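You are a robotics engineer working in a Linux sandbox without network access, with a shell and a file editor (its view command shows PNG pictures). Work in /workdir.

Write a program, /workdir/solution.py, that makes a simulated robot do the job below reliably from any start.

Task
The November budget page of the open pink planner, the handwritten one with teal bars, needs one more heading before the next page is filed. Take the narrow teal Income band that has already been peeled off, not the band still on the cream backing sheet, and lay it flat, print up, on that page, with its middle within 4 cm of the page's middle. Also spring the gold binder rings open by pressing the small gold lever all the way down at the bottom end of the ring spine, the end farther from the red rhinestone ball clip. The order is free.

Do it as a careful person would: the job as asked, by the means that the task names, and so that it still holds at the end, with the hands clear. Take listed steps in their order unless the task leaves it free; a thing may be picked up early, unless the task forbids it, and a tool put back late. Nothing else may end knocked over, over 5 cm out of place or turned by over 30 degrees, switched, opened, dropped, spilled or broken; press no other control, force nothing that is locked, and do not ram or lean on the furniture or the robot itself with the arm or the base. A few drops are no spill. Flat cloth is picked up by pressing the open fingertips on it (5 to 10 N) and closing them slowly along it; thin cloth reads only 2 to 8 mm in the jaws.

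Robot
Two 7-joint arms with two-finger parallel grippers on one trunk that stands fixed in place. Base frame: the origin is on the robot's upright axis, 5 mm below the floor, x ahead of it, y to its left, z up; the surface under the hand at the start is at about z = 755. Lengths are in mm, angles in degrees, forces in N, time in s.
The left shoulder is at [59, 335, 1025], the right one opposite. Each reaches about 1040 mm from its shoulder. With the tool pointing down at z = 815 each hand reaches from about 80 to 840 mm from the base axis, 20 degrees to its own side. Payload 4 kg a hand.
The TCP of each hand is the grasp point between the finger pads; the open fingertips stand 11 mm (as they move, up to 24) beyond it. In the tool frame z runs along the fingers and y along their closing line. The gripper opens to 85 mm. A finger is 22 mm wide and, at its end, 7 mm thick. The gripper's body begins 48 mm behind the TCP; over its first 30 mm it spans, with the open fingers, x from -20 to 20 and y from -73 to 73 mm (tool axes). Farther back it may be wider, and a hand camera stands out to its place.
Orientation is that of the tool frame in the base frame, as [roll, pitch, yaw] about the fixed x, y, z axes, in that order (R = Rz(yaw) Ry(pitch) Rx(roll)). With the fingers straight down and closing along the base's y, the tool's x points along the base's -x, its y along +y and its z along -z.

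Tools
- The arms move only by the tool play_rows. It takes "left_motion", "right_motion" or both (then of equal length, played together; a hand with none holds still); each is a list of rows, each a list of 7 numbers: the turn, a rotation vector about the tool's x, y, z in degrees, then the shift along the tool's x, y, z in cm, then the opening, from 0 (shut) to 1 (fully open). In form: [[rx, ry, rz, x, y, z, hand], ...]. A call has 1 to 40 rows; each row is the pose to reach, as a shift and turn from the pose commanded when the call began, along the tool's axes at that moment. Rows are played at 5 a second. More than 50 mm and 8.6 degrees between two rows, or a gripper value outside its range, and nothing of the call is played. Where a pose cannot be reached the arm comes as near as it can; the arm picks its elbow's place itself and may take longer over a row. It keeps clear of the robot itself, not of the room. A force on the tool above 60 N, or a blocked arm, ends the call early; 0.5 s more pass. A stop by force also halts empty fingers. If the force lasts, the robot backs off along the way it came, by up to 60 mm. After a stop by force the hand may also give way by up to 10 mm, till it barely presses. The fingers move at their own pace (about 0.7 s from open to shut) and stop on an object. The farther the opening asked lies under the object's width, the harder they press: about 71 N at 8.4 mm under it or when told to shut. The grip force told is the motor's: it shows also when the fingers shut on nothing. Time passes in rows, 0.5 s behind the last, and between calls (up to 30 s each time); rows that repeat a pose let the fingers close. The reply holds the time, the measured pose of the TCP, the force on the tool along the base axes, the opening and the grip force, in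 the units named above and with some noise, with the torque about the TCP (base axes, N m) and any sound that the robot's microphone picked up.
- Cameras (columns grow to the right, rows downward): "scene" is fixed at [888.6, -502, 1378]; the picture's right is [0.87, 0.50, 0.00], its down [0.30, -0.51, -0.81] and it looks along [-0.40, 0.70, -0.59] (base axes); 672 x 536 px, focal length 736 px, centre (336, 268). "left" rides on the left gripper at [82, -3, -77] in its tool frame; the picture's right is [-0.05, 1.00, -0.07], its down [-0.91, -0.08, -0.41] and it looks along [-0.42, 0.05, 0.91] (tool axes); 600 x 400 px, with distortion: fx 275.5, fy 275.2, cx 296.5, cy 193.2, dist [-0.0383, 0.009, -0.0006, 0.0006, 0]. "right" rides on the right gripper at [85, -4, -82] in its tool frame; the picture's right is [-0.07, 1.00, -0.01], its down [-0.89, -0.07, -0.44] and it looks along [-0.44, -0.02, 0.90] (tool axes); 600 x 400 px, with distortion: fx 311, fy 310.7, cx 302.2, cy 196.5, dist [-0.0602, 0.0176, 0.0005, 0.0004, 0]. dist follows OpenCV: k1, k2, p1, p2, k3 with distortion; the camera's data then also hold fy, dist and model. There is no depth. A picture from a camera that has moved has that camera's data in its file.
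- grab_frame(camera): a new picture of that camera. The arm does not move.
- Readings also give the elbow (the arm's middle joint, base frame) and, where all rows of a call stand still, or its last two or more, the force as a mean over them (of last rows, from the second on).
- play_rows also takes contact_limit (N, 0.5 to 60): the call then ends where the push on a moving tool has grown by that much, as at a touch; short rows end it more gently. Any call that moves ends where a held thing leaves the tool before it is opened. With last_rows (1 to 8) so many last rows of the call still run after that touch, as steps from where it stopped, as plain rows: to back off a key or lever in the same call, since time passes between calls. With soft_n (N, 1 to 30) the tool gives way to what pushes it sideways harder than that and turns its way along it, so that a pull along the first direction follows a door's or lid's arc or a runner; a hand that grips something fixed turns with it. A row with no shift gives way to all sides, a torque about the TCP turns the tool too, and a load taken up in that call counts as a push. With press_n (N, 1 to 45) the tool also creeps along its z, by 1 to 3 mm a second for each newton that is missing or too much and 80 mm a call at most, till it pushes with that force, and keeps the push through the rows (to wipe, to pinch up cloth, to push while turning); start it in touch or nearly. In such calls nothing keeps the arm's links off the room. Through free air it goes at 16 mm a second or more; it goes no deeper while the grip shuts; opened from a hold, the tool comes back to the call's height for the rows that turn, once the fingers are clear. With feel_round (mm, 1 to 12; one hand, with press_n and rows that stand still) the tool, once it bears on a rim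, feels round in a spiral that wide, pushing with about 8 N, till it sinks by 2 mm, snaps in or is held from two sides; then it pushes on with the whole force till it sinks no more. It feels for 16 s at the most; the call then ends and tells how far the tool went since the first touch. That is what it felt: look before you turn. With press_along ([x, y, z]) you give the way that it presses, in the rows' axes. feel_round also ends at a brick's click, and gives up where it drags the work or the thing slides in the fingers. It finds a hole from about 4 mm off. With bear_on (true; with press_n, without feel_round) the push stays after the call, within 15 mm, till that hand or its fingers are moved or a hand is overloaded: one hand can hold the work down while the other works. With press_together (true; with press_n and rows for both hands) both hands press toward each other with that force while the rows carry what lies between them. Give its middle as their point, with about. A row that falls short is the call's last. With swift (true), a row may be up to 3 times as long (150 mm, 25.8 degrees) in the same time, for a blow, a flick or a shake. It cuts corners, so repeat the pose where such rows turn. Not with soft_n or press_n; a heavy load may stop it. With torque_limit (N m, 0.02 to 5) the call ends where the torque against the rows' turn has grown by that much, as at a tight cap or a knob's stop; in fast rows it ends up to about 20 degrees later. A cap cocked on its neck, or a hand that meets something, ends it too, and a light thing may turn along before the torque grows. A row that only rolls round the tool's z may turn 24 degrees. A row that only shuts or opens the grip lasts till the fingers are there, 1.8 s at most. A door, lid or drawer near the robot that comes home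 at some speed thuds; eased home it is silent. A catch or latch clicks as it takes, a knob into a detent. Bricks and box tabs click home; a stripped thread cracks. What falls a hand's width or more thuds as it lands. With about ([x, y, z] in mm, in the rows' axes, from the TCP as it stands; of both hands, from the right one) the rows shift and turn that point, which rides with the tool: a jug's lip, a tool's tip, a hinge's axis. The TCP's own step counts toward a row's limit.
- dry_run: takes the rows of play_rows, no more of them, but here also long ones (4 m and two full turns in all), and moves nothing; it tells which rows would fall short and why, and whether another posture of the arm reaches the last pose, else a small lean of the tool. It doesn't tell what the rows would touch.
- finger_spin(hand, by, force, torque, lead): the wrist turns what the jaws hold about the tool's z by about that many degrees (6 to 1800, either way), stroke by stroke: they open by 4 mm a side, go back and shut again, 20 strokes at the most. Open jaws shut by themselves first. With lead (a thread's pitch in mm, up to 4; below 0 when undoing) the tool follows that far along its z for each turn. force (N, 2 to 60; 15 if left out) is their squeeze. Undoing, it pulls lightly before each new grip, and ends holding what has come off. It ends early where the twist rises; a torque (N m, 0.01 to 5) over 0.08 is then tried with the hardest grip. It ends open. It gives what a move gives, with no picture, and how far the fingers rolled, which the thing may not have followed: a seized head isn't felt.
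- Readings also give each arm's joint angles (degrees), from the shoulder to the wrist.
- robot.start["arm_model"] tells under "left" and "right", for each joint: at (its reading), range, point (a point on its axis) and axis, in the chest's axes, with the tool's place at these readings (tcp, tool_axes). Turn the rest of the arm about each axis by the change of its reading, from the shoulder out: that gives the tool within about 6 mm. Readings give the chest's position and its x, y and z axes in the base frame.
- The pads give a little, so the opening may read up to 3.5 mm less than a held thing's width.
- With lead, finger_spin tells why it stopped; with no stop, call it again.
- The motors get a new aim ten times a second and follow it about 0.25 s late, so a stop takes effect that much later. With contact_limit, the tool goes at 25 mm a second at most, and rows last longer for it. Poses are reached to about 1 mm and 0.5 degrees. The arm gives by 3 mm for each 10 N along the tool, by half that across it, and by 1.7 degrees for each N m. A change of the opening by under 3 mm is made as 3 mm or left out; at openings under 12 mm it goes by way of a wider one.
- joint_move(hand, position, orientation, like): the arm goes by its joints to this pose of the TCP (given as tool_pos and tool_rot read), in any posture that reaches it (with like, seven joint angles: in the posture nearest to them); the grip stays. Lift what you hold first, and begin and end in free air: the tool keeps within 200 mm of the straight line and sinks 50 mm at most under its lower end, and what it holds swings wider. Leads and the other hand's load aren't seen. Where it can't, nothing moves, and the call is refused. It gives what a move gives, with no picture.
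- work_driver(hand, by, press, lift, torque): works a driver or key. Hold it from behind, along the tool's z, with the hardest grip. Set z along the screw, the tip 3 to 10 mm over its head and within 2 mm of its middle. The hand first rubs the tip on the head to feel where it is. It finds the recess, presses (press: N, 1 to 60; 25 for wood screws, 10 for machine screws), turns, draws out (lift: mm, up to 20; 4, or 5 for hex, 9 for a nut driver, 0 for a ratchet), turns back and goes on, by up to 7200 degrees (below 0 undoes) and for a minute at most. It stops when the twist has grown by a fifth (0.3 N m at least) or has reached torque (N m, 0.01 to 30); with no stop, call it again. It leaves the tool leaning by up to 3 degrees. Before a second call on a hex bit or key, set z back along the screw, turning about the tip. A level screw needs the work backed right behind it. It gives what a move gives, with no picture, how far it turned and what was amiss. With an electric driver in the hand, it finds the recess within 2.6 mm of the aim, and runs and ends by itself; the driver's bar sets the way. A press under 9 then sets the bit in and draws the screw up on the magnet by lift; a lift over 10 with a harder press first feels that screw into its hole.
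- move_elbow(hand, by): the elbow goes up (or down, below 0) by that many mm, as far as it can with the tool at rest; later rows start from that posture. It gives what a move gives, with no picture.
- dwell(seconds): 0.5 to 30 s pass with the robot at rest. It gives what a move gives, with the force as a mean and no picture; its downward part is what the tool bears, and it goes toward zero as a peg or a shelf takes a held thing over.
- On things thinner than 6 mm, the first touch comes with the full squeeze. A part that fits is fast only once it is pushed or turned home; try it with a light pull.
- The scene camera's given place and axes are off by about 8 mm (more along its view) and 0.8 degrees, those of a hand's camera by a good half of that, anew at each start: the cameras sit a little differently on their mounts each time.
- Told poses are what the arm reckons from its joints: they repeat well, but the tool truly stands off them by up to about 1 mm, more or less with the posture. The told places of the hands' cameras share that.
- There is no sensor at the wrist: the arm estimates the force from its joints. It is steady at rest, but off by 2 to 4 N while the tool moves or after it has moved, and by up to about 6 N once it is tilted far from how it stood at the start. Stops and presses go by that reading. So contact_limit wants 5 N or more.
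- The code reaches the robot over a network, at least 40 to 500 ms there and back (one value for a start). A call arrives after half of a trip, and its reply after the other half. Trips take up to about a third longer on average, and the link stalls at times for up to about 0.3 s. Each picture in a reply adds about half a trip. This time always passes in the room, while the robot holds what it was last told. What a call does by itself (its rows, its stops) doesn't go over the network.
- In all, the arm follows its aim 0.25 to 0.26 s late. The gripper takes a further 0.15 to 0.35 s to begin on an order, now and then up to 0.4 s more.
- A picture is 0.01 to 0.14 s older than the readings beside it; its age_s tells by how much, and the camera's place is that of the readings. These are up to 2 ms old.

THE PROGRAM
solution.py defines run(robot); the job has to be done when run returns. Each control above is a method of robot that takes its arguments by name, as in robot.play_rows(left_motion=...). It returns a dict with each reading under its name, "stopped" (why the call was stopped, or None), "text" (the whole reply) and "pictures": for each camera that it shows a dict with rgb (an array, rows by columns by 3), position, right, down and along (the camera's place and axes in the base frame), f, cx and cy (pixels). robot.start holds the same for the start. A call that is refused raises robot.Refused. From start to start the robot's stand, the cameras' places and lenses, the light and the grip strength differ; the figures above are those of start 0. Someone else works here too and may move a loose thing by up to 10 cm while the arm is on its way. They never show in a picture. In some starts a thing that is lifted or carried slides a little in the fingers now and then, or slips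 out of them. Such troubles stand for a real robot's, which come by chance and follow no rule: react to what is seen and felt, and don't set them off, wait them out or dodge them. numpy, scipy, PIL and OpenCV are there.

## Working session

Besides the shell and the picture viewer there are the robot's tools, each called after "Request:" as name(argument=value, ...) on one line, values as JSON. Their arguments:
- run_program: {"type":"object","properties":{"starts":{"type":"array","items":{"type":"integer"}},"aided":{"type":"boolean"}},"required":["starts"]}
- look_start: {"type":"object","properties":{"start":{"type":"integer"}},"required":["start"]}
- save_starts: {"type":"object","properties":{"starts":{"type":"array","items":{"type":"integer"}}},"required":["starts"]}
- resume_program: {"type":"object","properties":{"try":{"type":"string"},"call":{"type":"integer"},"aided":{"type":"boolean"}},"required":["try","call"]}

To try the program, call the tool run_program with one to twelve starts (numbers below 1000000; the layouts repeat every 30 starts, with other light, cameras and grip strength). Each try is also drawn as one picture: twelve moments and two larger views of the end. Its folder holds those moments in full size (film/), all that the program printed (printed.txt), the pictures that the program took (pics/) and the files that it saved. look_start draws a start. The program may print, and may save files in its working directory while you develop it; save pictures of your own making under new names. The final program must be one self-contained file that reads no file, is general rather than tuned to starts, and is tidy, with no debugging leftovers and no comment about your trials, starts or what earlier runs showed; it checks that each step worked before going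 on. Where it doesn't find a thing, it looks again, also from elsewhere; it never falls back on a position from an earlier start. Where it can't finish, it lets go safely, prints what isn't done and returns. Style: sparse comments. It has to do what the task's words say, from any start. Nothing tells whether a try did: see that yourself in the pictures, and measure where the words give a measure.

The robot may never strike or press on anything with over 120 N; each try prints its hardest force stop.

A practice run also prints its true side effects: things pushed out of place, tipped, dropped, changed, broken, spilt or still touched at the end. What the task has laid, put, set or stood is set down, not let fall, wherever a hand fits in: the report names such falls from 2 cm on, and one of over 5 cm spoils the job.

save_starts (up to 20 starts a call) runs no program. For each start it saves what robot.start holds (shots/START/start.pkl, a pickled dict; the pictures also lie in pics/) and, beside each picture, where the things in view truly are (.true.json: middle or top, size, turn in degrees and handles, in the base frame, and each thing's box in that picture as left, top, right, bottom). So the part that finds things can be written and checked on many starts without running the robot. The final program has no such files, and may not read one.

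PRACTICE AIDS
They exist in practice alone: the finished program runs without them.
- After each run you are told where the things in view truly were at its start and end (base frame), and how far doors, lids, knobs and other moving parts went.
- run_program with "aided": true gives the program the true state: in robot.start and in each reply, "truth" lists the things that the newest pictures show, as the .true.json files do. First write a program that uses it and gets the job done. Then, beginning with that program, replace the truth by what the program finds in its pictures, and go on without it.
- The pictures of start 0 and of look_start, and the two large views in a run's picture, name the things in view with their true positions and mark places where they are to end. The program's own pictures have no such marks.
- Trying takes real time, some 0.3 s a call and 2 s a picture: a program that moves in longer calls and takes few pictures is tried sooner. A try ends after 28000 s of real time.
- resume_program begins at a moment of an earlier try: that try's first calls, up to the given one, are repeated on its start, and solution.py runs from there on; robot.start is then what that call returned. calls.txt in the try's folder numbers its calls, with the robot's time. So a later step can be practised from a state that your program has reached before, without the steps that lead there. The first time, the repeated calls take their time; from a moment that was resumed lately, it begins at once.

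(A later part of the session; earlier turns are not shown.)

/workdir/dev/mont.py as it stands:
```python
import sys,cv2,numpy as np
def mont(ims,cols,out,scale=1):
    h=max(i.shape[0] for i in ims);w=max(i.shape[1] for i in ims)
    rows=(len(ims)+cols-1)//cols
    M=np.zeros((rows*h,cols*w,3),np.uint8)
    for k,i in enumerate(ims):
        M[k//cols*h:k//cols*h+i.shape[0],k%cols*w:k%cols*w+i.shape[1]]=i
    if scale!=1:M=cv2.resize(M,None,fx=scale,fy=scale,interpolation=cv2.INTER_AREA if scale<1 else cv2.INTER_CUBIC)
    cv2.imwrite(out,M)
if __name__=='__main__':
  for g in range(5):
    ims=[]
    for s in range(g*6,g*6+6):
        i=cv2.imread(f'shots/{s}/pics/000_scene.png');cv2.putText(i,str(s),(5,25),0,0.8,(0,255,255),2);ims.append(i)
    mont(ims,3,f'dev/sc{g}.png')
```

Request:
run_program(starts=[955252,693519,509837,634916,688413,387413,109634,344391,836465,112590,742201,36394], aided=false)

```text
start 955252: the program ran to its end; ended at 100 s after 63 calls; force stops 0; side effects: none; picture: runs/030_start955252/film.png
truly, at the start (base frame, mm): header band sticker middle [475.0, 4.0, 854.0], turned -92.0 degrees; november page face top [773.0, 14.0, 767.0], turned -61.0 degrees; near ring lever middle [718.0, -111.0, 763.0], turned to 0.0 degrees (shut 0.0, open 27.0); header band sticker middle [559.0, -169.0, 752.0], turned -88.0 degrees; header backing sheet middle [569.0, -169.0, 752.0], turned -88.0 degrees; equals key middle [579.0, 234.0, 766.0], slid to -0.0 (shut 0.0, open 2.0); point key middle [576.0, 257.0, 766.0], slid to -0.0 (shut 0.0, open 2.0); plus key middle [601.0, 238.0, 766.0], slid to -0.0 (shut 0.0, open 2.0); double zero key middle [572.0, 281.0, 766.0], slid to -0.0 (shut 0.0, open 2.0); three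 key middle [597.0, 261.0, 766.0], slid to -0.0 (shut 0.0, open 2.0); minus key middle [622.0, 241.0, 766.0], slid to -0.0 (shut 0.0, open 2.0); two key middle [593.0, 284.0, 766.0], slid to -0.0 (shut 0.0, open 2.0); mug middle [474.0, -24.0, 803.0], turned -92.0 degrees; zero key middle [568.0, 304.0, 766.0], slid to -0.0 (shut 0.0, open 2.0); six key middle [618.0, 264.0, 766.0], slid to -0.0 (shut 0.0, open 2.0); one key middle [589.0, 307.0, 766.0], slid to -0.0 (shut 0.0, open 2.0)
truly, at the end (base frame, mm): header band sticker middle [775.0, 14.0, 767.0], turned -64.0 degrees; november page face top [773.0, 14.0, 767.0], turned -61.0 degrees; near ring lever middle [717.0, -111.0, 758.0], turned to 27.0 degrees (shut 0.0, open 27.0); zero key middle [568.0, 304.0, 766.0], slid to -0.0 (shut 0.0, open 2.0); double zero key middle [572.0, 281.0, 766.0], slid to -0.0 (shut 0.0, open 2.0); one key middle [589.0, 307.0, 766.0], slid to -0.0 (shut 0.0, open 2.0); two key middle [593.0, 284.0, 766.0], slid to -0.0 (shut 0.0, open 2.0); point key middle [576.0, 257.0, 766.0], slid to -0.0 (shut 0.0, open 2.0); four key middle [610.0, 311.0, 766.0], slid to -0.0 (shut 0.0, open 2.0); three key middle [597.0, 261.0, 766.0], slid to -0.0 (shut 0.0, open 2.0); five key middle [614.0, 288.0, 766.0], slid to -0.0 (shut 0.0, open 2.0); equals key middle [579.0, 234.0, 766.0], slid to -0.0 (shut 0.0, open 2.0); seven key middle [631.0, 314.0, 766.0], slid to -0.0 (shut 0.0, open 2.0); washi tape roll middle [587.0, -403.0, 761.0], turned -79.0 degrees; six key middle [618.0, 264.0, 766.0], slid to -0.0 (shut 0.0, open 2.0); eight key middle [635.0, 291.0, 766.0], slid to -0.0 (shut 0.0, open 2.0)
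truly, parts that move: near ring lever turns from 0 (shut) to 27 (open) degrees: 0 at the start, 0 to 27 on the way, 27 at the end; equals key slides from 0 (shut) to 2 (open) mm: -0 at the start, -0 to -0 on the way, -0 at the end; point key slides from 0 (shut) to 2 (open) mm: -0 at the start, -0 to -0 on the way, -0 at the end; plus key slides from 0 (shut) to 2 (open) mm: -0 at the start, -0 to -0 on the way, -0 at the end; double zero key slides from 0 (shut) to 2 (open) mm: -0 at the start, -0 to -0 on the way, -0 at the end; three key slides from 0 (shut) to 2 (open) mm: -0 at the start, -0 to -0 on the way, -0 at the end; minus key slides from 0 (shut) to 2 (open) mm: -0 at the start, -0 to -0 on the way, -0 at the end; two key slides from 0 (shut) to 2 (open) mm: -0 at the start, -0 to -0 on the way, -0 at the end
Done: opening the rings
Done: laying the band on the page
Done: clearing the hands

start 693519: the program ran to its end; ended at 105 s after 63 calls; force stops 0; side effects: none; picture: runs/030_start693519/film.png
truly, at the start (base frame, mm): header band sticker middle [420.0, 78.0, 834.0], turned -90.0 degrees; november page face top [718.0, 97.0, 762.0], turned -59.0 degrees; near ring lever middle [666.0, -31.0, 757.0], turned to 0.0 degrees (shut 0.0, open 27.0); minus key middle [513.0, 371.0, 761.0], slid to -0.0 (shut 0.0, open 2.0); header band sticker middle [509.0, -92.0, 747.0], turned -86.0 degrees; times key middle [533.0, 365.0, 761.0], slid to -0.0 (shut 0.0, open 2.0); plus key middle [492.0, 377.0, 761.0], slid to -0.0 (shut 0.0, open 2.0); divide key middle [554.0, 359.0, 761.0], slid to -0.0 (shut 0.0, open 2.0); header backing sheet middle [519.0, -92.0, 746.0], turned -86.0 degrees; equals key middle [471.0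, 383.0, 761.0], slid to -0.0 (shut 0.0, open 2.0); mug middle [420.0, 50.0, 790.0], turned -90.0 degrees; six key middle [519.0, 394.0, 761.0], slid to -0.0 (shut 0.0, open 2.0); nine key middle [540.0, 388.0, 761.0], slid to -0.0 (shut 0.0, open 2.0); three key middle [499.0, 400.0, 761.0], slid to -0.0 (shut 0.0, open 2.0); percent key middle [561.0, 382.0, 761.0], slid to -0.0 (shut 0.0, open 2.0); point key middle [478.0, 406.0, 761.0], slid to -0.0 (shut 0.0, open 2.0)
truly, at the end (base frame, mm): header band sticker middle [718.0, 98.0, 762.0], turned -62.0 degrees; november page face top [718.0, 97.0, 762.0], turned -59.0 degrees; near ring lever middle [665.0, -31.0, 753.0], turned to 27.0 degrees (shut 0.0, open 27.0); equals key middle [471.0, 383.0, 761.0], slid to -0.0 (shut 0.0, open 2.0); washi tape roll middle [581.0, -338.0, 755.0], turned -50.0 degrees; calculator middle [541.0, 400.0, 753.0], turned -106.0 degrees; washi tape roll middle [604.0, -387.0, 755.0], turned 0.0 degrees; patterned tray middle [619.0, -350.0, 753.0], turned -19.0 degrees; washi tape roll middle [639.0, -315.0, 755.0], turned 100.0 degrees; washi tape roll middle [655.0, -368.0, 755.0], turned 50.0 degrees; oak leaf sticker middle [678.0, 187.0, 750.0], turned -59.0 degrees; bill stub middle [549.0, -542.0, 747.0], turned -47.0 degrees; header band sticker middle [509.0, -92.0, 747.0], turned -86.0 degrees; header backing sheet middle [519.0, -92.0, 746.0], turned -86.0 degrees; mug middle [420.0, 50.0, 790.0], turned -90.0 degrees; november budget page edge middle [699.0, 119.0, 761.0], turned to 0.0 degrees (shut -50.0, open 50.0)
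truly, parts that move: near ring lever turns from 0 (shut) to 27 (open) degrees: 0 at the start, 0 to 27 on the way, 27 at the end; minus key slides from 0 (shut) to 2 (open) mm: -0 at the start, -0 to -0 on the way, -0 at the end; times key slides from 0 (shut) to 2 (open) mm: -0 at the start, -0 to -0 on the way, -0 at the end; plus key slides from 0 (shut) to 2 (open) mm: -0 at the start, -0 to -0 on the way, -0 at the end; divide key slides from 0 (shut) to 2 (open) mm: -0 at the start, -0 to -0 on the way, -0 at the end; equals key slides from 0 (shut) to 2 (open) mm: -0 at the start, -0 to -0 on the way, -0 at the end; six key slides from 0 (shut) to 2 (open) mm: -0 at the start, -0 to -0 on the way, -0 at the end; nine key slides from 0 (shut) to 2 (open) mm: -0 at the start, -0 to -0 on the way, -0 at the end
Done: opening the rings
Done: laying the band on the page
Done: clearing the hands

start 509837: the program ran to its end; ended at 118 s after 63 calls; force stops 0; side effects: none; picture: runs/030_start509837/film.png
truly, at the start (base frame, mm): header band sticker middle [528.0, 61.0, 851.0], turned -95.0 degrees; november page face top [826.0, 57.0, 775.0], turned -64.0 degrees; near ring lever middle [765.0, -66.0, 770.0], turned to 0.0 degrees (shut 0.0, open 27.0); mug middle [526.0, 34.0, 805.0], turned -95.0 degrees; header band sticker middle [604.0, -116.0, 760.0], turned -91.0 degrees; header backing sheet middle [614.0, -117.0, 759.0], turned -91.0 degrees; zero key middle [684.0, 318.0, 774.0], slid to -0.0 (shut 0.0, open 2.0); double zero key middle [700.0, 301.0, 774.0], slid to -0.0 (shut 0.0, open 2.0); point key middle [716.0, 284.0, 774.0], slid to -0.0 (shut 0.0, open 2.0); one key middle [699.0, 333.0, 774.0], slid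 to -0.0 (shut 0.0, open 2.0); two key middle [716.0, 316.0, 774.0], slid to -0.0 (shut 0.0, open 2.0); equals key middle [732.0, 267.0, 774.0], slid to -0.0 (shut 0.0, open 2.0); three key middle [732.0, 299.0, 774.0], slid to -0.0 (shut 0.0, open 2.0); four key middle [715.0, 348.0, 774.0], slid to -0.0 (shut 0.0, open 2.0); washi tape roll middle [669.0, -303.0, 769.0], turned -120.0 degrees; plus key middle [748.0, 282.0, 774.0], slid to -0.0 (shut 0.0, open 2.0)
truly, at the end (base frame, mm): header band sticker middle [827.0, 57.0, 775.0], turned -67.0 degrees; november page face top [826.0, 57.0, 775.0], turned -64.0 degrees; near ring lever middle [765.0, -66.0, 766.0], turned to 27.0 degrees (shut 0.0, open 27.0); washi tape roll middle [627.0, -344.0, 769.0], turned -70.0 degrees; washi tape roll middle [669.0, -303.0, 769.0], turned -120.0 degrees; patterned tray middle [670.0, -346.0, 766.0], turned -89.0 degrees; zero key middle [684.0, 318.0, 774.0], slid to -0.0 (shut 0.0, open 2.0); washi tape roll middle [665.0, -388.0, 768.0], turned -20.0 degrees; one key middle [699.0, 333.0, 774.0], slid to -0.0 (shut 0.0, open 2.0); double zero key middle [700.0, 301.0, 774.0], slid to -0.0 (shut 0.0, open 2.0); four key middle [715.0, 348.0, 774.0], slid to -0.0 (shut 0.0, open 2.0); two key middle [716.0, 316.0, 774.0], slid to -0.0 (shut 0.0, open 2.0); washi tape roll middle [712.0, -353.0, 768.0], turned 30.0 degrees; point key middle [716.0, 284.0, 774.0], slid to -0.0 (shut 0.0, open 2.0); five key middle [731.0, 331.0, 774.0], slid to -0.0 (shut 0.0, open 2.0); seven key middle [730.0, 363.0, 774.0], slid to -0.0 (shut 0.0, open 2.0)
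truly, parts that move: near ring lever turns from 0 (shut) to 27 (open) degrees: 0 at the start, 0 to 27 on the way, 27 at the end; zero key slides from 0 (shut) to 2 (open) mm: -0 at the start, -0 to -0 on the way, -0 at the end; double zero key slides from 0 (shut) to 2 (open) mm: -0 at the start, -0 to -0 on the way, -0 at the end; point key slides from 0 (shut) to 2 (open) mm: -0 at the start, -0 to -0 on the way, -0 at the end; one key slides from 0 (shut) to 2 (open) mm: -0 at the start, -0 to -0 on the way, -0 at the end; two key slides from 0 (shut) to 2 (open) mm: -0 at the start, -0 to -0 on the way, -0 at the end; equals key slides from 0 (shut) to 2 (open) mm: -0 at the start, -0 to -0 on the way, -0 at the end; three key slides from 0 (shut) to 2 (open) mm: -0 at the start, -0 to -0 on the way, -0 at the end
Done: opening the rings
Done: laying the band on the page
Done: clearing the hands

start 634916: the program ran to its end; ended at 120 s after 63 calls; force stops 0; side effects: none; picture: runs/030_start634916/film.png
truly, at the start (base frame, mm): header band sticker middle [504.0, 43.0, 846.0], turned -97.0 degrees; november page face top [797.0, 26.0, 759.0], turned -65.0 degrees; near ring lever middle [733.0, -96.0, 755.0], turned to 0.0 degrees (shut 0.0, open 27.0); equals key middle [584.0, 300.0, 758.0], slid to -0.0 (shut 0.0, open 2.0); plus key middle [604.0, 292.0, 758.0], slid to -0.0 (shut 0.0, open 2.0); washi tape roll middle [580.0, -368.0, 752.0], turned -69.0 degrees; mug middle [495.0, 9.0, 795.0], turned -96.0 degrees; washi tape roll middle [620.0, -327.0, 752.0], turned -119.0 degrees; minus key middle [624.0, 284.0, 758.0], slid to -0.0 (shut 0.0, open 2.0); point key middle [593.0, 322.0, 758.0], slid to -0.0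 (shut 0.0, open 2.0); header band sticker middle [572.0, -137.0, 744.0], turned -93.0 degrees; three key middle [613.0, 314.0, 758.0], slid to -0.0 (shut 0.0, open 2.0); header backing sheet middle [582.0, -138.0, 744.0], turned -93.0 degrees; times key middle [644.0, 276.0, 758.0], slid to -0.0 (shut 0.0, open 2.0); six key middle [633.0, 306.0, 758.0], slid to -0.0 (shut 0.0, open 2.0); double zero key middle [601.0, 344.0, 758.0], slid to -0.0 (shut 0.0, open 2.0)
truly, at the end (base frame, mm): header band sticker middle [797.0, 27.0, 759.0], turned -68.0 degrees; november page face top [797.0, 26.0, 759.0], turned -65.0 degrees; near ring lever middle [732.0, -96.0, 750.0], turned to 27.0 degrees (shut 0.0, open 27.0); equals key middle [584.0, 300.0, 758.0], slid to -0.0 (shut 0.0, open 2.0); point key middle [593.0, 322.0, 758.0], slid to -0.0 (shut 0.0, open 2.0); double zero key middle [601.0, 344.0, 758.0], slid to -0.0 (shut 0.0, open 2.0); plus key middle [604.0, 292.0, 758.0], slid to -0.0 (shut 0.0, open 2.0); three key middle [613.0, 314.0, 758.0], slid to -0.0 (shut 0.0, open 2.0); washi tape roll middle [580.0, -368.0, 752.0], turned -69.0 degrees; zero key middle [610.0, 366.0, 758.0], slid to -0.0 (shut 0.0, open 2.0); two key middle [621.0, 336.0, 758.0], slid to -0.0 (shut 0.0, open 2.0); minus key middle [624.0, 284.0, 758.0], slid to -0.0 (shut 0.0, open 2.0); one key middle [630.0, 358.0, 758.0], slid to -0.0 (shut 0.0, open 2.0); six key middle [633.0, 306.0, 758.0], slid to -0.0 (shut 0.0, open 2.0); washi tape roll middle [620.0, -327.0, 752.0], turned -119.0 degrees; five key middle [641.0, 328.0, 758.0], slid to -0.0 (shut 0.0, open 2.0)
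truly, parts that move: near ring lever turns from 0 (shut) to 27 (open) degrees: 0 at the start, 0 to 27 on the way, 27 at the end; equals key slides from 0 (shut) to 2 (open) mm: -0 at the start, -0 to -0 on the way, -0 at the end; plus key slides from 0 (shut) to 2 (open) mm: -0 at the start, -0 to -0 on the way, -0 at the end; minus key slides from 0 (shut) to 2 (open) mm: -0 at the start, -0 to -0 on the way, -0 at the end; point key slides from 0 (shut) to 2 (open) mm: -0 at the start, -0 to -0 on the way, -0 at the end; three key slides from 0 (shut) to 2 (open) mm: -0 at the start, -0 to -0 on the way, -0 at the end; times key slides from 0 (shut) to 2 (open) mm: -0 at the start, -0 to -0 on the way, -0 at the end; six key slides from 0 (shut) to 2 (open) mm: -0 at the start, -0 to -0 on the way, -0 at the end
Done: opening the rings
Done: laying the band on the page
Done: clearing the hands

start 688413: the program ran to its end; ended at 105 s after 63 calls; force stops 0; side effects: none; picture: runs/030_start688413/film.png
truly, at the start (base frame, mm): header band sticker middle [428.0, 84.0, 846.0], turned -92.0 degrees; november page face top [726.0, 93.0, 772.0], turned -61.0 degrees; near ring lever middle [670.0, -32.0, 767.0], turned to 0.0 degrees (shut 0.0, open 27.0); mug middle [427.0, 57.0, 801.0], turned -92.0 degrees; header band sticker middle [511.0, -89.0, 757.0], turned -88.0 degrees; header backing sheet middle [521.0, -89.0, 757.0], turned -88.0 degrees; washi tape roll middle [586.0, -308.0, 765.0], turned -80.0 degrees; patterned tray middle [614.0, -339.0, 763.0], turned -49.0 degrees; washi tape roll middle [581.0, -365.0, 766.0], turned -30.0 degrees; washi tape roll middle [650.0, -319.0, 765.0], turned 70.0 degrees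; divide key middle [538.0, 307.0, 771.0], slid to -0.0 (shut 0.0, open 2.0); times key middle [527.0, 325.0, 771.0], slid to -0.0 (shut 0.0, open 2.0); minus key middle [516.0, 343.0, 771.0], slid to -0.0 (shut 0.0, open 2.0); percent key middle [558.0, 319.0, 771.0], slid to -0.0 (shut 0.0, open 2.0); washi tape roll middle [637.0, -374.0, 765.0], turned 20.0 degrees; nine key middle [547.0, 338.0, 771.0], slid to -0.0 (shut 0.0, open 2.0)
truly, at the end (base frame, mm): header band sticker middle [729.0, 94.0, 772.0], turned -64.0 degrees; november page face top [726.0, 93.0, 772.0], turned -61.0 degrees; near ring lever middle [670.0, -33.0, 763.0], turned to 27.0 degrees (shut 0.0, open 27.0); times key middle [527.0, 325.0, 771.0], slid to -0.0 (shut 0.0, open 2.0); minus key middle [516.0, 343.0, 771.0], slid to -0.0 (shut 0.0, open 2.0); nine key middle [547.0, 338.0, 771.0], slid to -0.0 (shut 0.0, open 2.0); divide key middle [538.0, 307.0, 771.0], slid to -0.0 (shut 0.0, open 2.0); six key middle [536.0, 356.0, 771.0], slid to -0.0 (shut 0.0, open 2.0); plus key middle [505.0, 362.0, 771.0], slid to -0.0 (shut 0.0, open 2.0); percent key middle [558.0, 319.0, 771.0], slid to -0.0 (shut 0.0, open 2.0); three key middle [525.0, 374.0, 771.0], slid to -0.0 (shut 0.0, open 2.0); eight key middle [567.0, 350.0, 771.0], slid to -0.0 (shut 0.0, open 2.0); five key middle [556.0, 368.0, 771.0], slid to -0.0 (shut 0.0, open 2.0); equals key middle [493.0, 380.0, 771.0], slid to -0.0 (shut 0.0, open 2.0); off key middle [578.0, 332.0, 771.0], slid to -0.0 (shut 0.0, open 2.0); two key middle [545.0, 386.0, 771.0], slid to -0.0 (shut 0.0, open 2.0)
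truly, parts that move: near ring lever turns from 0 (shut) to 27 (open) degrees: 0 at the start, 0 to 27 on the way, 27 at the end; divide key slides from 0 (shut) to 2 (open) mm: -0 at the start, -0 to -0 on the way, -0 at the end; times key slides from 0 (shut) to 2 (open) mm: -0 at the start, -0 to -0 on the way, -0 at the end; minus key slides from 0 (shut) to 2 (open) mm: -0 at the start, -0 to -0 on the way, -0 at the end; percent key slides from 0 (shut) to 2 (open) mm: -0 at the start, -0 to -0 on the way, -0 at the end; nine key slides from 0 (shut) to 2 (open) mm: -0 at the start, -0 to -0 on the way, -0 at the end; november budget page edge turns from -50 (shut) to 50 (open) degrees: 0 at the start, 0 to 0.1 on the way, 0 at the end; october budget page edge turns from -50 (shut) to 50 (open) degrees: -0.1 at the start, -0.1 to -0 on the way, -0.1 at the end
Done: opening the rings
Done: laying the band on the page
Done: clearing the hands

start 387413: the program ran to its end; ended at 104 s after 63 calls; force stops 0; side effects: none; picture: runs/030_start387413/film.png
truly, at the start (base frame, mm): header band sticker middle [514.0, -19.0, 859.0], turned -108.0 degrees; november page face top [784.0, -46.0, 772.0], turned -66.0 degrees; near ring lever middle [719.0, -166.0, 768.0], turned to 0.0 degrees (shut 0.0, open 27.0); header band sticker middle [546.0, -209.0, 758.0], turned -104.0 degrees; header backing sheet middle [556.0, -212.0, 757.0], turned -104.0 degrees; mug middle [482.0, -61.0, 808.0], turned -97.0 degrees; washi tape roll middle [590.0, -395.0, 767.0], turned -82.0 degrees; equals key middle [594.0, 178.0, 772.0], slid to -0.0 (shut 0.0, open 2.0); point key middle [594.0, 202.0, 772.0], slid to -0.0 (shut 0.0, open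 2.0); plus key middle [616.0, 178.0, 772.0], slid to -0.0 (shut 0.0, open 2.0); double zero key middle [594.0, 225.0, 772.0], slid to -0.0 (shut 0.0, open 2.0); three key middle [616.0, 202.0, 772.0], slid to -0.0 (shut 0.0, open 2.0); patterned tray middle [614.0, -423.0, 763.0], turned -51.0 degrees; washi tape roll middle [584.0, -445.0, 766.0], turned -32.0 degrees; washi tape roll middle [647.0, -406.0, 766.0], turned 68.0 degrees; zero key middle [594.0, 249.0, 772.0], slid to -0.0 (shut 0.0, open 2.0)
truly, at the end (base frame, mm): header band sticker middle [784.0, -42.0, 773.0], turned -68.0 degrees; november page face top [784.0, -46.0, 772.0], turned -66.0 degrees; near ring lever middle [718.0, -167.0, 764.0], turned to 27.0 degrees (shut 0.0, open 27.0); zero key middle [594.0, 249.0, 772.0], slid to -0.0 (shut 0.0, open 2.0); washi tape roll middle [590.0, -395.0, 767.0], turned -82.0 degrees; one key middle [616.0, 249.0, 772.0], slid to -0.0 (shut 0.0, open 2.0); double zero key middle [594.0, 225.0, 772.0], slid to -0.0 (shut 0.0, open 2.0); two key middle [616.0, 225.0, 772.0], slid to -0.0 (shut 0.0, open 2.0); four key middle [637.0, 249.0, 772.0], slid to -0.0 (shut 0.0, open 2.0); washi tape roll middle [584.0, -445.0, 766.0], turned -32.0 degrees; point key middle [594.0, 202.0, 772.0], slid to -0.0 (shut 0.0, open 2.0); patterned tray middle [614.0, -423.0, 763.0], turned -51.0 degrees; header band sticker middle [546.0, -209.0, 758.0], turned -104.0 degrees; header backing sheet middle [556.0, -212.0, 757.0], turned -104.0 degrees; five key middle [637.0, 225.0, 772.0], slid to -0.0 (shut 0.0, open 2.0); budget sticker middle [647.0, 368.0, 758.0], turned -92.0 degrees
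truly, parts that move: near ring lever turns from 0 (shut) to 27 (open) degrees: 0 at the start, 0 to 27 on the way, 27 at the end; equals key slides from 0 (shut) to 2 (open) mm: -0 at the start, -0 to -0 on the way, -0 at the end; point key slides from 0 (shut) to 2 (open) mm: -0 at the start, -0 to -0 on the way, -0 at the end; plus key slides from 0 (shut) to 2 (open) mm: -0 at the start, -0 to -0 on the way, -0 at the end; double zero key slides from 0 (shut) to 2 (open) mm: -0 at the start, -0 to -0 on the way, -0 at the end; three key slides from 0 (shut) to 2 (open) mm: -0 at the start, -0 to -0 on the way, -0 at the end; zero key slides from 0 (shut) to 2 (open) mm: -0 at the start, -0 to -0 on the way, -0 at the end; november budget page edge turns from -50 (shut) to 50 (open) degrees: 0 at the start, 0 to 0.1 on the way, 0 at the end
Done: opening the rings
Done: laying the band on the page
Done: clearing the hands

start 109634: the program ran to its end; ended at 122 s after 63 calls; force stops 0; side effects: none; picture: runs/030_start109634/film.png
truly, at the start (base frame, mm): header band sticker middle [455.0, 50.0, 836.0], turned -93.0 degrees; november page face top [754.0, 55.0, 762.0], turned -62.0 degrees; near ring lever middle [697.0, -69.0, 758.0], turned to 0.0 degrees (shut 0.0, open 27.0); equals key middle [531.0, 285.0, 762.0], slid to -0.0 (shut 0.0, open 2.0); plus key middle [552.0, 281.0, 762.0], slid to -0.0 (shut 0.0, open 2.0); minus key middle [574.0, 276.0, 762.0], slid to -0.0 (shut 0.0, open 2.0); point key middle [536.0, 308.0, 762.0], slid to -0.0 (shut 0.0, open 2.0); three key middle [557.0, 304.0, 762.0], slid to -0.0 (shut 0.0, open 2.0); six key middle [578.0, 299.0, 762.0], slid to -0.0 (shut 0.0, open 2.0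); times key middle [595.0, 272.0, 762.0], slid to -0.0 (shut 0.0, open 2.0); double zero key middle [541.0, 331.0, 762.0], slid to -0.0 (shut 0.0, open 2.0); two key middle [562.0, 327.0, 762.0], slid to -0.0 (shut 0.0, open 2.0); nine key middle [599.0, 295.0, 762.0], slid to -0.0 (shut 0.0, open 2.0); five key middle [583.0, 322.0, 762.0], slid to -0.0 (shut 0.0, open 2.0); divide key middle [616.0, 268.0, 762.0], slid to -0.0 (shut 0.0, open 2.0); eight key middle [604.0, 318.0, 762.0], slid to -0.0 (shut 0.0, open 2.0)
truly, at the end (base frame, mm): header band sticker middle [755.0, 55.0, 762.0], turned -66.0 degrees; november page face top [754.0, 55.0, 762.0], turned -62.0 degrees; near ring lever middle [696.0, -69.0, 754.0], turned to 27.0 degrees (shut 0.0, open 27.0); double zero key middle [541.0, 331.0, 762.0], slid to -0.0 (shut 0.0, open 2.0); point key middle [536.0, 308.0, 762.0], slid to -0.0 (shut 0.0, open 2.0); three key middle [557.0, 304.0, 762.0], slid to -0.0 (shut 0.0, open 2.0); equals key middle [531.0, 285.0, 762.0], slid to -0.0 (shut 0.0, open 2.0); plus key middle [552.0, 281.0, 762.0], slid to -0.0 (shut 0.0, open 2.0); six key middle [578.0, 299.0, 762.0], slid to -0.0 (shut 0.0, open 2.0); minus key middle [574.0, 276.0, 762.0], slid to -0.0 (shut 0.0, open 2.0); washi tape roll middle [554.0, -383.0, 756.0], turned -62.0 degrees; nine key middle [599.0, 295.0, 762.0], slid to -0.0 (shut 0.0, open 2.0); washi tape roll middle [585.0, -341.0, 756.0], turned -112.0 degrees; times key middle [595.0, 272.0, 762.0], slid to -0.0 (shut 0.0, open 2.0); calculator middle [599.0, 307.0, 754.0], turned -101.0 degrees; patterned tray middle [592.0, -379.0, 753.0], turned -81.0 degrees
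truly, parts that move: near ring lever turns from 0 (shut) to 27 (open) degrees: 0 at the start, 0 to 27 on the way, 27 at the end; equals key slides from 0 (shut) to 2 (open) mm: -0 at the start, -0 to -0 on the way, -0 at the end; plus key slides from 0 (shut) to 2 (open) mm: -0 at the start, -0 to -0 on the way, -0 at the end; minus key slides from 0 (shut) to 2 (open) mm: -0 at the start, -0 to -0 on the way, -0 at the end; point key slides from 0 (shut) to 2 (open) mm: -0 at the start, -0 to -0 on the way, -0 at the end; three key slides from 0 (shut) to 2 (open) mm: -0 at the start, -0 to -0 on the way, -0 at the end; six key slides from 0 (shut) to 2 (open) mm: -0 at the start, -0 to -0 on the way, -0 at the end; times key slides from 0 (shut) to 2 (open) mm: -0 at the start, -0 to -0 on the way, -0 at the end
Done: opening the rings
Done: laying the band on the page
Done: clearing the hands

start 344391: the program ran to its end; ended at 133 s after 63 calls; force stops 0; side effects: none; picture: runs/030_start344391/film.png
truly, at the start (base frame, mm): header band sticker middle [533.0, 23.0, 844.0], turned -85.0 degrees; november page face top [828.0, 69.0, 770.0], turned -54.0 degrees; near ring lever middle [789.0, -63.0, 766.0], turned to 0.0 degrees (shut 0.0, open 27.0); zero key middle [602.0, 267.0, 769.0], slid to -0.0 (shut 0.0, open 2.0); double zero key middle [619.0, 250.0, 769.0], slid to -0.0 (shut 0.0, open 2.0); one key middle [618.0, 282.0, 769.0], slid to -0.0 (shut 0.0, open 2.0); point key middle [635.0, 233.0, 769.0], slid to -0.0 (shut 0.0, open 2.0); two key middle [634.0, 265.0, 769.0], slid to -0.0 (shut 0.0, open 2.0); equals key middle [651.0, 216.0, 769.0], slid to -0.0 (shut 0.0, open 2.0); three key middle [650.0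, 248.0, 769.0], slid to -0.0 (shut 0.0, open 2.0); four key middle [633.0, 297.0, 769.0], slid to -0.0 (shut 0.0, open 2.0); five key middle [650.0, 280.0, 769.0], slid to -0.0 (shut 0.0, open 2.0); plus key middle [667.0, 231.0, 769.0], slid to -0.0 (shut 0.0, open 2.0); six key middle [666.0, 263.0, 769.0], slid to -0.0 (shut 0.0, open 2.0); seven key middle [649.0, 312.0, 769.0], slid to -0.0 (shut 0.0, open 2.0); eight key middle [665.0, 295.0, 769.0], slid to -0.0 (shut 0.0, open 2.0)
truly, at the end (base frame, mm): header band sticker middle [828.0, 70.0, 770.0], turned -56.0 degrees; november page face top [828.0, 69.0, 770.0], turned -54.0 degrees; near ring lever middle [788.0, -63.0, 761.0], turned to 27.0 degrees (shut 0.0, open 27.0); zero key middle [602.0, 267.0, 769.0], slid to -0.0 (shut 0.0, open 2.0); one key middle [618.0, 282.0, 769.0], slid to -0.0 (shut 0.0, open 2.0); four key middle [633.0, 297.0, 769.0], slid to -0.0 (shut 0.0, open 2.0); double zero key middle [619.0, 250.0, 769.0], slid to -0.0 (shut 0.0, open 2.0); seven key middle [649.0, 312.0, 769.0], slid to -0.0 (shut 0.0, open 2.0); two key middle [634.0, 265.0, 769.0], slid to -0.0 (shut 0.0, open 2.0); five key middle [650.0, 280.0, 769.0], slid to -0.0 (shut 0.0, open 2.0); clear key middle [665.0, 327.0, 769.0], slid to -0.0 (shut 0.0, open 2.0); eight key middle [665.0, 295.0, 769.0], slid to -0.0 (shut 0.0, open 2.0); point key middle [635.0, 233.0, 769.0], slid to -0.0 (shut 0.0, open 2.0); three key middle [650.0, 248.0, 769.0], slid to -0.0 (shut 0.0, open 2.0); six key middle [666.0, 263.0, 769.0], slid to -0.0 (shut 0.0, open 2.0); off key middle [681.0, 310.0, 769.0], slid to -0.0 (shut 0.0, open 2.0)
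truly, parts that move: near ring lever turns from 0 (shut) to 27 (open) degrees: 0 at the start, 0 to 27 on the way, 27 at the end; zero key slides from 0 (shut) to 2 (open) mm: -0 at the start, -0 to -0 on the way, -0 at the end; double zero key slides from 0 (shut) to 2 (open) mm: -0 at the start, -0 to -0 on the way, -0 at the end; one key slides from 0 (shut) to 2 (open) mm: -0 at the start, -0 to -0 on the way, -0 at the end; point key slides from 0 (shut) to 2 (open) mm: -0 at the start, -0 to -0 on the way, -0 at the end; two key slides from 0 (shut) to 2 (open) mm: -0 at the start, -0 to -0 on the way, -0 at the end; equals key slides from 0 (shut) to 2 (open) mm: -0 at the start, -0 to -0 on the way, -0 at the end; three key slides from 0 (shut) to 2 (open) mm: -0 at the start, -0 to -0 on the way, -0 at the end
Done: opening the rings
Done: laying the band on the page
Done: clearing the hands

start 836465: the program ran to its end; ended at 114 s after 63 calls; force stops 0; side effects: none; picture: runs/030_start836465/film.png
truly, at the start (base frame, mm): header band sticker middle [490.0, 8.0, 855.0], turned -80.0 degrees; november page face top [803.0, 59.0, 775.0], turned -56.0 degrees; near ring lever middle [759.0, -71.0, 770.0], turned to 0.0 degrees (shut 0.0, open 27.0); equals key middle [602.0, 251.0, 774.0], slid to -0.0 (shut 0.0, open 2.0); point key middle [594.0, 274.0, 774.0], slid to -0.0 (shut 0.0, open 2.0); double zero key middle [586.0, 296.0, 774.0], slid to -0.0 (shut 0.0, open 2.0); zero key middle [579.0, 318.0, 774.0], slid to -0.0 (shut 0.0, open 2.0); plus key middle [622.0, 258.0, 774.0], slid to -0.0 (shut 0.0, open 2.0); three key middle [614.0, 281.0, 774.0], slid to -0.0 (shut 0.0, open 2.0); two key middle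 [607.0, 303.0, 774.0], slid to -0.0 (shut 0.0, open 2.0); one key middle [599.0, 325.0, 774.0], slid to -0.0 (shut 0.0, open 2.0); minus key middle [642.0, 265.0, 774.0], slid to -0.0 (shut 0.0, open 2.0); six key middle [635.0, 288.0, 774.0], slid to -0.0 (shut 0.0, open 2.0); five key middle [627.0, 310.0, 774.0], slid to -0.0 (shut 0.0, open 2.0); four key middle [619.0, 332.0, 774.0], slid to -0.0 (shut 0.0, open 2.0); header band sticker middle [609.0, -143.0, 760.0], turned -76.0 degrees
truly, at the end (base frame, mm): header band sticker middle [805.0, 59.0, 775.0], turned -60.0 degrees; november page face top [803.0, 59.0, 775.0], turned -56.0 degrees; near ring lever middle [758.0, -71.0, 766.0], turned to 27.0 degrees (shut 0.0, open 27.0); zero key middle [579.0, 318.0, 774.0], slid to -0.0 (shut 0.0, open 2.0); double zero key middle [586.0, 296.0, 774.0], slid to -0.0 (shut 0.0, open 2.0); two key middle [607.0, 303.0, 774.0], slid to -0.0 (shut 0.0, open 2.0); point key middle [594.0, 274.0, 774.0], slid to -0.0 (shut 0.0, open 2.0); three key middle [614.0, 281.0, 774.0], slid to -0.0 (shut 0.0, open 2.0); equals key middle [602.0, 251.0, 774.0], slid to -0.0 (shut 0.0, open 2.0); plus key middle [622.0, 258.0, 774.0], slid to -0.0 (shut 0.0, open 2.0); minus key middle [642.0, 265.0, 774.0], slid to -0.0 (shut 0.0, open 2.0); calculator middle [649.0, 305.0, 766.0], turned -71.0 degrees; times key middle [663.0, 272.0, 774.0], slid to -0.0 (shut 0.0, open 2.0); percent key middle [675.0, 302.0, 774.0], slid to -0.0 (shut 0.0, open 2.0); washi tape roll middle [676.0, -330.0, 768.0], turned -73.0 degrees; divide key middle [683.0, 279.0, 774.0], slid to -0.0 (shut 0.0, open 2.0)
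truly, parts that move: near ring lever turns from 0 (shut) to 27 (open) degrees: 0 at the start, 0 to 27 on the way, 27 at the end; equals key slides from 0 (shut) to 2 (open) mm: -0 at the start, -0 to -0 on the way, -0 at the end; point key slides from 0 (shut) to 2 (open) mm: -0 at the start, -0 to -0 on the way, -0 at the end; double zero key slides from 0 (shut) to 2 (open) mm: -0 at the start, -0 to -0 on the way, -0 at the end; zero key slides from 0 (shut) to 2 (open) mm: -0 at the start, -0 to -0 on the way, -0 at the end; plus key slides from 0 (shut) to 2 (open) mm: -0 at the start, -0 to -0 on the way, -0 at the end; three key slides from 0 (shut) to 2 (open) mm: -0 at the start, -0 to -0 on the way, -0 at the end; two key slides from 0 (shut) to 2 (open) mm: -0 at the start, -0 to -0 on the way, -0 at the end
Done: opening the rings
Done: laying the band on the page
Done: clearing the hands

start 112590: the program ran to its end; ended at 106 s after 63 calls; force stops 0; side effects: none; picture: runs/030_start112590/film.png
truly, at the start (base frame, mm): header band sticker middle [420.0, 87.0, 851.0], turned -88.0 degrees; november page face top [717.0, 117.0, 770.0], turned -57.0 degrees; near ring lever middle [670.0, -12.0, 766.0], turned to 0.0 degrees (shut 0.0, open 27.0); mug middle [421.0, 59.0, 803.0], turned -88.0 degrees; header band sticker middle [516.0, -80.0, 755.0], turned -84.0 degrees; header backing sheet middle [526.0, -80.0, 755.0], turned -84.0 degrees; equals key middle [552.0, 348.0, 770.0], slid to -0.0 (shut 0.0, open 2.0); point key middle [543.0, 369.0, 770.0], slid to -0.0 (shut 0.0, open 2.0); washi tape roll middle [610.0, -245.0, 764.0], turned -122.0 degrees; plus key middle [572.0, 356.0, 770.0], slid to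 -0.0 (shut 0.0, open 2.0); washi tape roll middle [569.0, -283.0, 764.0], turned -72.0 degrees; double zero key middle [535.0, 391.0, 770.0], slid to -0.0 (shut 0.0, open 2.0); three key middle [563.0, 377.0, 770.0], slid to -0.0 (shut 0.0, open 2.0); minus key middle [592.0, 364.0, 770.0], slid to -0.0 (shut 0.0, open 2.0); zero key middle [526.0, 413.0, 770.0], slid to -0.0 (shut 0.0, open 2.0); two key middle [555.0, 399.0, 770.0], slid to -0.0 (shut 0.0, open 2.0)
truly, at the end (base frame, mm): header band sticker middle [720.0, 118.0, 770.0], turned -60.0 degrees; november page face top [717.0, 117.0, 770.0], turned -57.0 degrees; near ring lever middle [670.0, -12.0, 762.0], turned to 27.0 degrees (shut 0.0, open 27.0); equals key middle [552.0, 348.0, 770.0], slid to -0.0 (shut 0.0, open 2.0); point key middle [543.0, 369.0, 770.0], slid to -0.0 (shut 0.0, open 2.0); plus key middle [572.0, 356.0, 770.0], slid to -0.0 (shut 0.0, open 2.0); double zero key middle [535.0, 391.0, 770.0], slid to -0.0 (shut 0.0, open 2.0); three key middle [563.0, 377.0, 770.0], slid to -0.0 (shut 0.0, open 2.0); two key middle [555.0, 399.0, 770.0], slid to -0.0 (shut 0.0, open 2.0); minus key middle [592.0, 364.0, 770.0], slid to -0.0 (shut 0.0, open 2.0); zero key middle [526.0, 413.0, 770.0], slid to -0.0 (shut 0.0, open 2.0); six key middle [583.0, 385.0, 770.0], slid to -0.0 (shut 0.0, open 2.0); washi tape roll middle [569.0, -283.0, 764.0], turned -72.0 degrees; one key middle [546.0, 421.0, 770.0], slid to -0.0 (shut 0.0, open 2.0); five key middle [575.0, 407.0, 770.0], slid to -0.0 (shut 0.0, open 2.0); times key middle [612.0, 372.0, 770.0], slid to -0.0 (shut 0.0, open 2.0)
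truly, parts that move: near ring lever turns from 0 (shut) to 27 (open) degrees: 0 at the start, 0 to 27 on the way, 27 at the end; equals key slides from 0 (shut) to 2 (open) mm: -0 at the start, -0 to -0 on the way, -0 at the end; point key slides from 0 (shut) to 2 (open) mm: -0 at the start, -0 to -0 on the way, -0 at the end; plus key slides from 0 (shut) to 2 (open) mm: -0 at the start, -0 to -0 on the way, -0 at the end; double zero key slides from 0 (shut) to 2 (open) mm: -0 at the start, -0 to -0 on the way, -0 at the end; three key slides from 0 (shut) to 2 (open) mm: -0 at the start, -0 to -0 on the way, -0 at the end; minus key slides from 0 (shut) to 2 (open) mm: -0 at the start, -0 to -0 on the way, -0 at the end; zero key slides from 0 (shut) to 2 (open) mm: -0 at the start, -0 to -0 on the way, -0 at the end
Done: opening the rings
Done: laying the band on the page
Done: clearing the hands

start 742201: the program ran to its end; ended at 110 s after 63 calls; force stops 0; side effects: none; picture: runs/030_start742201/film.png
truly, at the start (base frame, mm): header band sticker middle [456.0, 80.0, 857.0], turned -84.0 degrees; november page face top [750.0, 130.0, 773.0], turned -53.0 degrees; near ring lever middle [713.0, -2.0, 769.0], turned to 0.0 degrees (shut 0.0, open 27.0); mug middle [459.0, 51.0, 807.0], turned -84.0 degrees; times key middle [538.0, 347.0, 772.0], slid to -0.0 (shut 0.0, open 2.0); minus key middle [518.0, 353.0, 772.0], slid to -0.0 (shut 0.0, open 2.0); divide key middle [559.0, 340.0, 772.0], slid to -0.0 (shut 0.0, open 2.0); plus key middle [497.0, 360.0, 772.0], slid to -0.0 (shut 0.0, open 2.0); equals key middle [477.0, 366.0, 772.0], slid to -0.0 (shut 0.0, open 2.0); nine key middle [545.0, 369.0, 772.0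], slid to -0.0 (shut 0.0, open 2.0); six key middle [525.0, 376.0, 772.0], slid to -0.0 (shut 0.0, open 2.0); percent key middle [566.0, 363.0, 772.0], slid to -0.0 (shut 0.0, open 2.0); three key middle [504.0, 382.0, 772.0], slid to -0.0 (shut 0.0, open 2.0); point key middle [484.0, 389.0, 772.0], slid to -0.0 (shut 0.0, open 2.0); header band sticker middle [563.0, -80.0, 758.0], turned -80.0 degrees; eight key middle [552.0, 392.0, 772.0], slid to -0.0 (shut 0.0, open 2.0)
truly, at the end (base frame, mm): header band sticker middle [750.0, 129.0, 773.0], turned -55.0 degrees; november page face top [750.0, 130.0, 773.0], turned -53.0 degrees; near ring lever middle [712.0, -2.0, 764.0], turned to 27.0 degrees (shut 0.0, open 27.0); minus key middle [518.0, 353.0, 772.0], slid to -0.0 (shut 0.0, open 2.0); times key middle [538.0, 347.0, 772.0], slid to -0.0 (shut 0.0, open 2.0); plus key middle [497.0, 360.0, 772.0], slid to -0.0 (shut 0.0, open 2.0); divide key middle [559.0, 340.0, 772.0], slid to -0.0 (shut 0.0, open 2.0); six key middle [525.0, 376.0, 772.0], slid to -0.0 (shut 0.0, open 2.0); nine key middle [545.0, 369.0, 772.0], slid to -0.0 (shut 0.0, open 2.0); three key middle [504.0, 382.0, 772.0], slid to -0.0 (shut 0.0, open 2.0); percent key middle [566.0, 363.0, 772.0], slid to -0.0 (shut 0.0, open 2.0); equals key middle [477.0, 366.0, 772.0], slid to -0.0 (shut 0.0, open 2.0); point key middle [484.0, 389.0, 772.0], slid to -0.0 (shut 0.0, open 2.0); five key middle [532.0, 398.0, 772.0], slid to -0.0 (shut 0.0, open 2.0); eight key middle [552.0, 392.0, 772.0], slid to -0.0 (shut 0.0, open 2.0); two key middle [511.0, 405.0, 772.0], slid to -0.0 (shut 0.0, open 2.0)
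truly, parts that move: near ring lever turns from 0 (shut) to 27 (open) degrees: 0 at the start, 0 to 27 on the way, 27 at the end; times key slides from 0 (shut) to 2 (open) mm: -0 at the start, -0 to -0 on the way, -0 at the end; minus key slides from 0 (shut) to 2 (open) mm: -0 at the start, -0 to -0 on the way, -0 at the end; divide key slides from 0 (shut) to 2 (open) mm: -0 at the start, -0 to -0 on the way, -0 at the end; plus key slides from 0 (shut) to 2 (open) mm: -0 at the start, -0 to -0 on the way, -0 at the end; equals key slides from 0 (shut) to 2 (open) mm: -0 at the start, -0 to -0 on the way, -0 at the end; nine key slides from 0 (shut) to 2 (open) mm: -0 at the start, -0 to -0 on the way, -0 at the end; six key slides from 0 (shut) to 2 (open) mm: -0 at the start, -0 to -0 on the way, -0 at the end
Done: opening the rings
Done: laying the band on the page
Done: clearing the hands

start 36394: the program ran to its end; ended at 143 s after 63 calls; force stops 0; side effects: none; picture: runs/030_start36394/film.png
truly, at the start (base frame, mm): header band sticker middle [448.0, 129.0, 831.0], turned -86.0 degrees; november page face top [743.0, 170.0, 756.0], turned -55.0 degrees; near ring lever middle [701.0, 39.0, 752.0], turned to 0.0 degrees (shut 0.0, open 27.0); nine key middle [531.0, 420.0, 756.0], slid to -0.0 (shut 0.0, open 2.0); percent key middle [552.0, 415.0, 756.0], slid to -0.0 (shut 0.0, open 2.0); eight key middle [538.0, 443.0, 756.0], slid to -0.0 (shut 0.0, open 2.0); times key middle [525.0, 398.0, 756.0], slid to -0.0 (shut 0.0, open 2.0); six key middle [511.0, 426.0, 756.0], slid to -0.0 (shut 0.0, open 2.0); off key middle [558.0, 437.0, 756.0], slid to -0.0 (shut 0.0, open 2.0); divide key middle [546.0, 392.0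, 756.0], slid to -0.0 (shut 0.0, open 2.0); five key middle [517.0, 449.0, 756.0], slid to -0.0 (shut 0.0, open 2.0); minus key middle [504.0, 404.0, 756.0], slid to -0.0 (shut 0.0, open 2.0); three key middle [490.0, 432.0, 756.0], slid to -0.0 (shut 0.0, open 2.0); seven key middle [544.0, 466.0, 756.0], slid to -0.0 (shut 0.0, open 2.0); clear key middle [565.0, 460.0, 756.0], slid to -0.0 (shut 0.0, open 2.0); two key middle [496.0, 455.0, 756.0], slid to -0.0 (shut 0.0, open 2.0)
truly, at the end (base frame, mm): header band sticker middle [744.0, 170.0, 756.0], turned -57.0 degrees; november page face top [743.0, 170.0, 756.0], turned -55.0 degrees; near ring lever middle [701.0, 39.0, 748.0], turned to 27.0 degrees (shut 0.0, open 27.0); divide key middle [546.0, 392.0, 756.0], slid to -0.0 (shut 0.0, open 2.0); times key middle [525.0, 398.0, 756.0], slid to -0.0 (shut 0.0, open 2.0); percent key middle [552.0, 415.0, 756.0], slid to -0.0 (shut 0.0, open 2.0); calculator middle [532.0, 432.0, 748.0], turned -106.0 degrees; washi tape roll middle [619.0, -253.0, 749.0], turned -41.0 degrees; washi tape roll middle [670.0, -271.0, 750.0], turned 9.0 degrees; patterned tray middle [654.0, -234.0, 747.0], turned -60.0 degrees; washi tape roll middle [634.0, -200.0, 750.0], turned -91.0 degrees; bill stub middle [572.0, -493.0, 741.0], turned -91.0 degrees; mug middle [450.0, 100.0, 786.0], turned -86.0 degrees; washi tape roll middle [692.0, -221.0, 750.0], turned 59.0 degrees; oak leaf sticker middle [698.0, 257.0, 745.0], turned -55.0 degrees; bill stub middle [675.0, -480.0, 741.0], turned -59.0 degrees
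truly, parts that move: near ring lever turns from 0 (shut) to 27 (open) degrees: 0 at the start, 0 to 27 on the way, 27 at the end; nine key slides from 0 (shut) to 2 (open) mm: -0 at the start, -0 to -0 on the way, -0 at the end; percent key slides from 0 (shut) to 2 (open) mm: -0 at the start, -0 to -0 on the way, -0 at the end; eight key slides from 0 (shut) to 2 (open) mm: -0 at the start, -0 to -0 on the way, -0 at the end; times key slides from 0 (shut) to 2 (open) mm: -0 at the start, -0 to -0 on the way, -0 at the end; six key slides from 0 (shut) to 2 (open) mm: -0 at the start, -0 to -0 on the way, -0 at the end; off key slides from 0 (shut) to 2 (open) mm: -0 at the start, -0 to -0 on the way, -0 at the end; divide key slides from 0 (shut) to 2 (open) mm: -0 at the start, -0 to -0 on the way, -0 at the end
Done: opening the rings
Done: laying the band on the page
Done: clearing the hands
```

```bash
cd /workdir && ls runs/030_start955252 runs/030_start955252/pics runs/030_start955252/film | head -90; cat dev/pm.py
```

```text
runs/030_start955252:
calls.txt
film
film.png
pics
printed.txt
solution.py

runs/030_start955252/film:
00_0s.png
01_12s.png
02_17s.png
03_31s.png
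04_36s.png
05_48s.png
06_56s.png
07_67s.png
08_72s.png
09_85s.png
10_91s.png
11_100s.png

runs/030_start955252/pics:
000_left.json
000_left.png
000_right.json
000_right.png
000_scene.json
000_scene.png
002_right.json
002_right.png
004_right.json
004_right.png
007_right.json
007_right.png
009_right.json
009_right.png
012_right.json
012_right.png
015_right.json
015_right.png
020_right.json
020_right.png
027_left.json
027_left.png
029_left.json
029_left.png
032_left.json
032_left.png
034_left.json
034_left.png
037_left.json
037_left.png
041_left.json
041_left.png
043_left.json
043_left.png
048_left.json
048_left.png
051_left.json
051_left.png
056_left.json
056_left.png
057_left.json
057_left.png
068_left.json
068_left.png
070_left.json
070_left.png
073_left.json
073_left.png
074_left.json
074_left.png
import sys,glob;sys.path.insert(0,'/workdir/dev')
from mont import *
r=glob.glob(f'/workdir/runs/{sys.argv[1]}*')[0];cols=int(sys.argv[2]);sc=float(sys.argv[3])
fs=sorted(glob.glob(r+'/pics/*.png'))
fs=[f for f in fs if not f.split("/")[-1].startswith("000")]
if len(sys.argv)>4: fs=eval('fs['+sys.argv[4]+']')
ims=[]
for f in fs:
    i=cv2.imread(f);cv2.putText(i,f.split('/')[-1][:-4],(5,20),0,0.6,(0,0,255),2);ims.append(i)
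mont(ims,cols,'/workdir/dev/a.png',sc)
```

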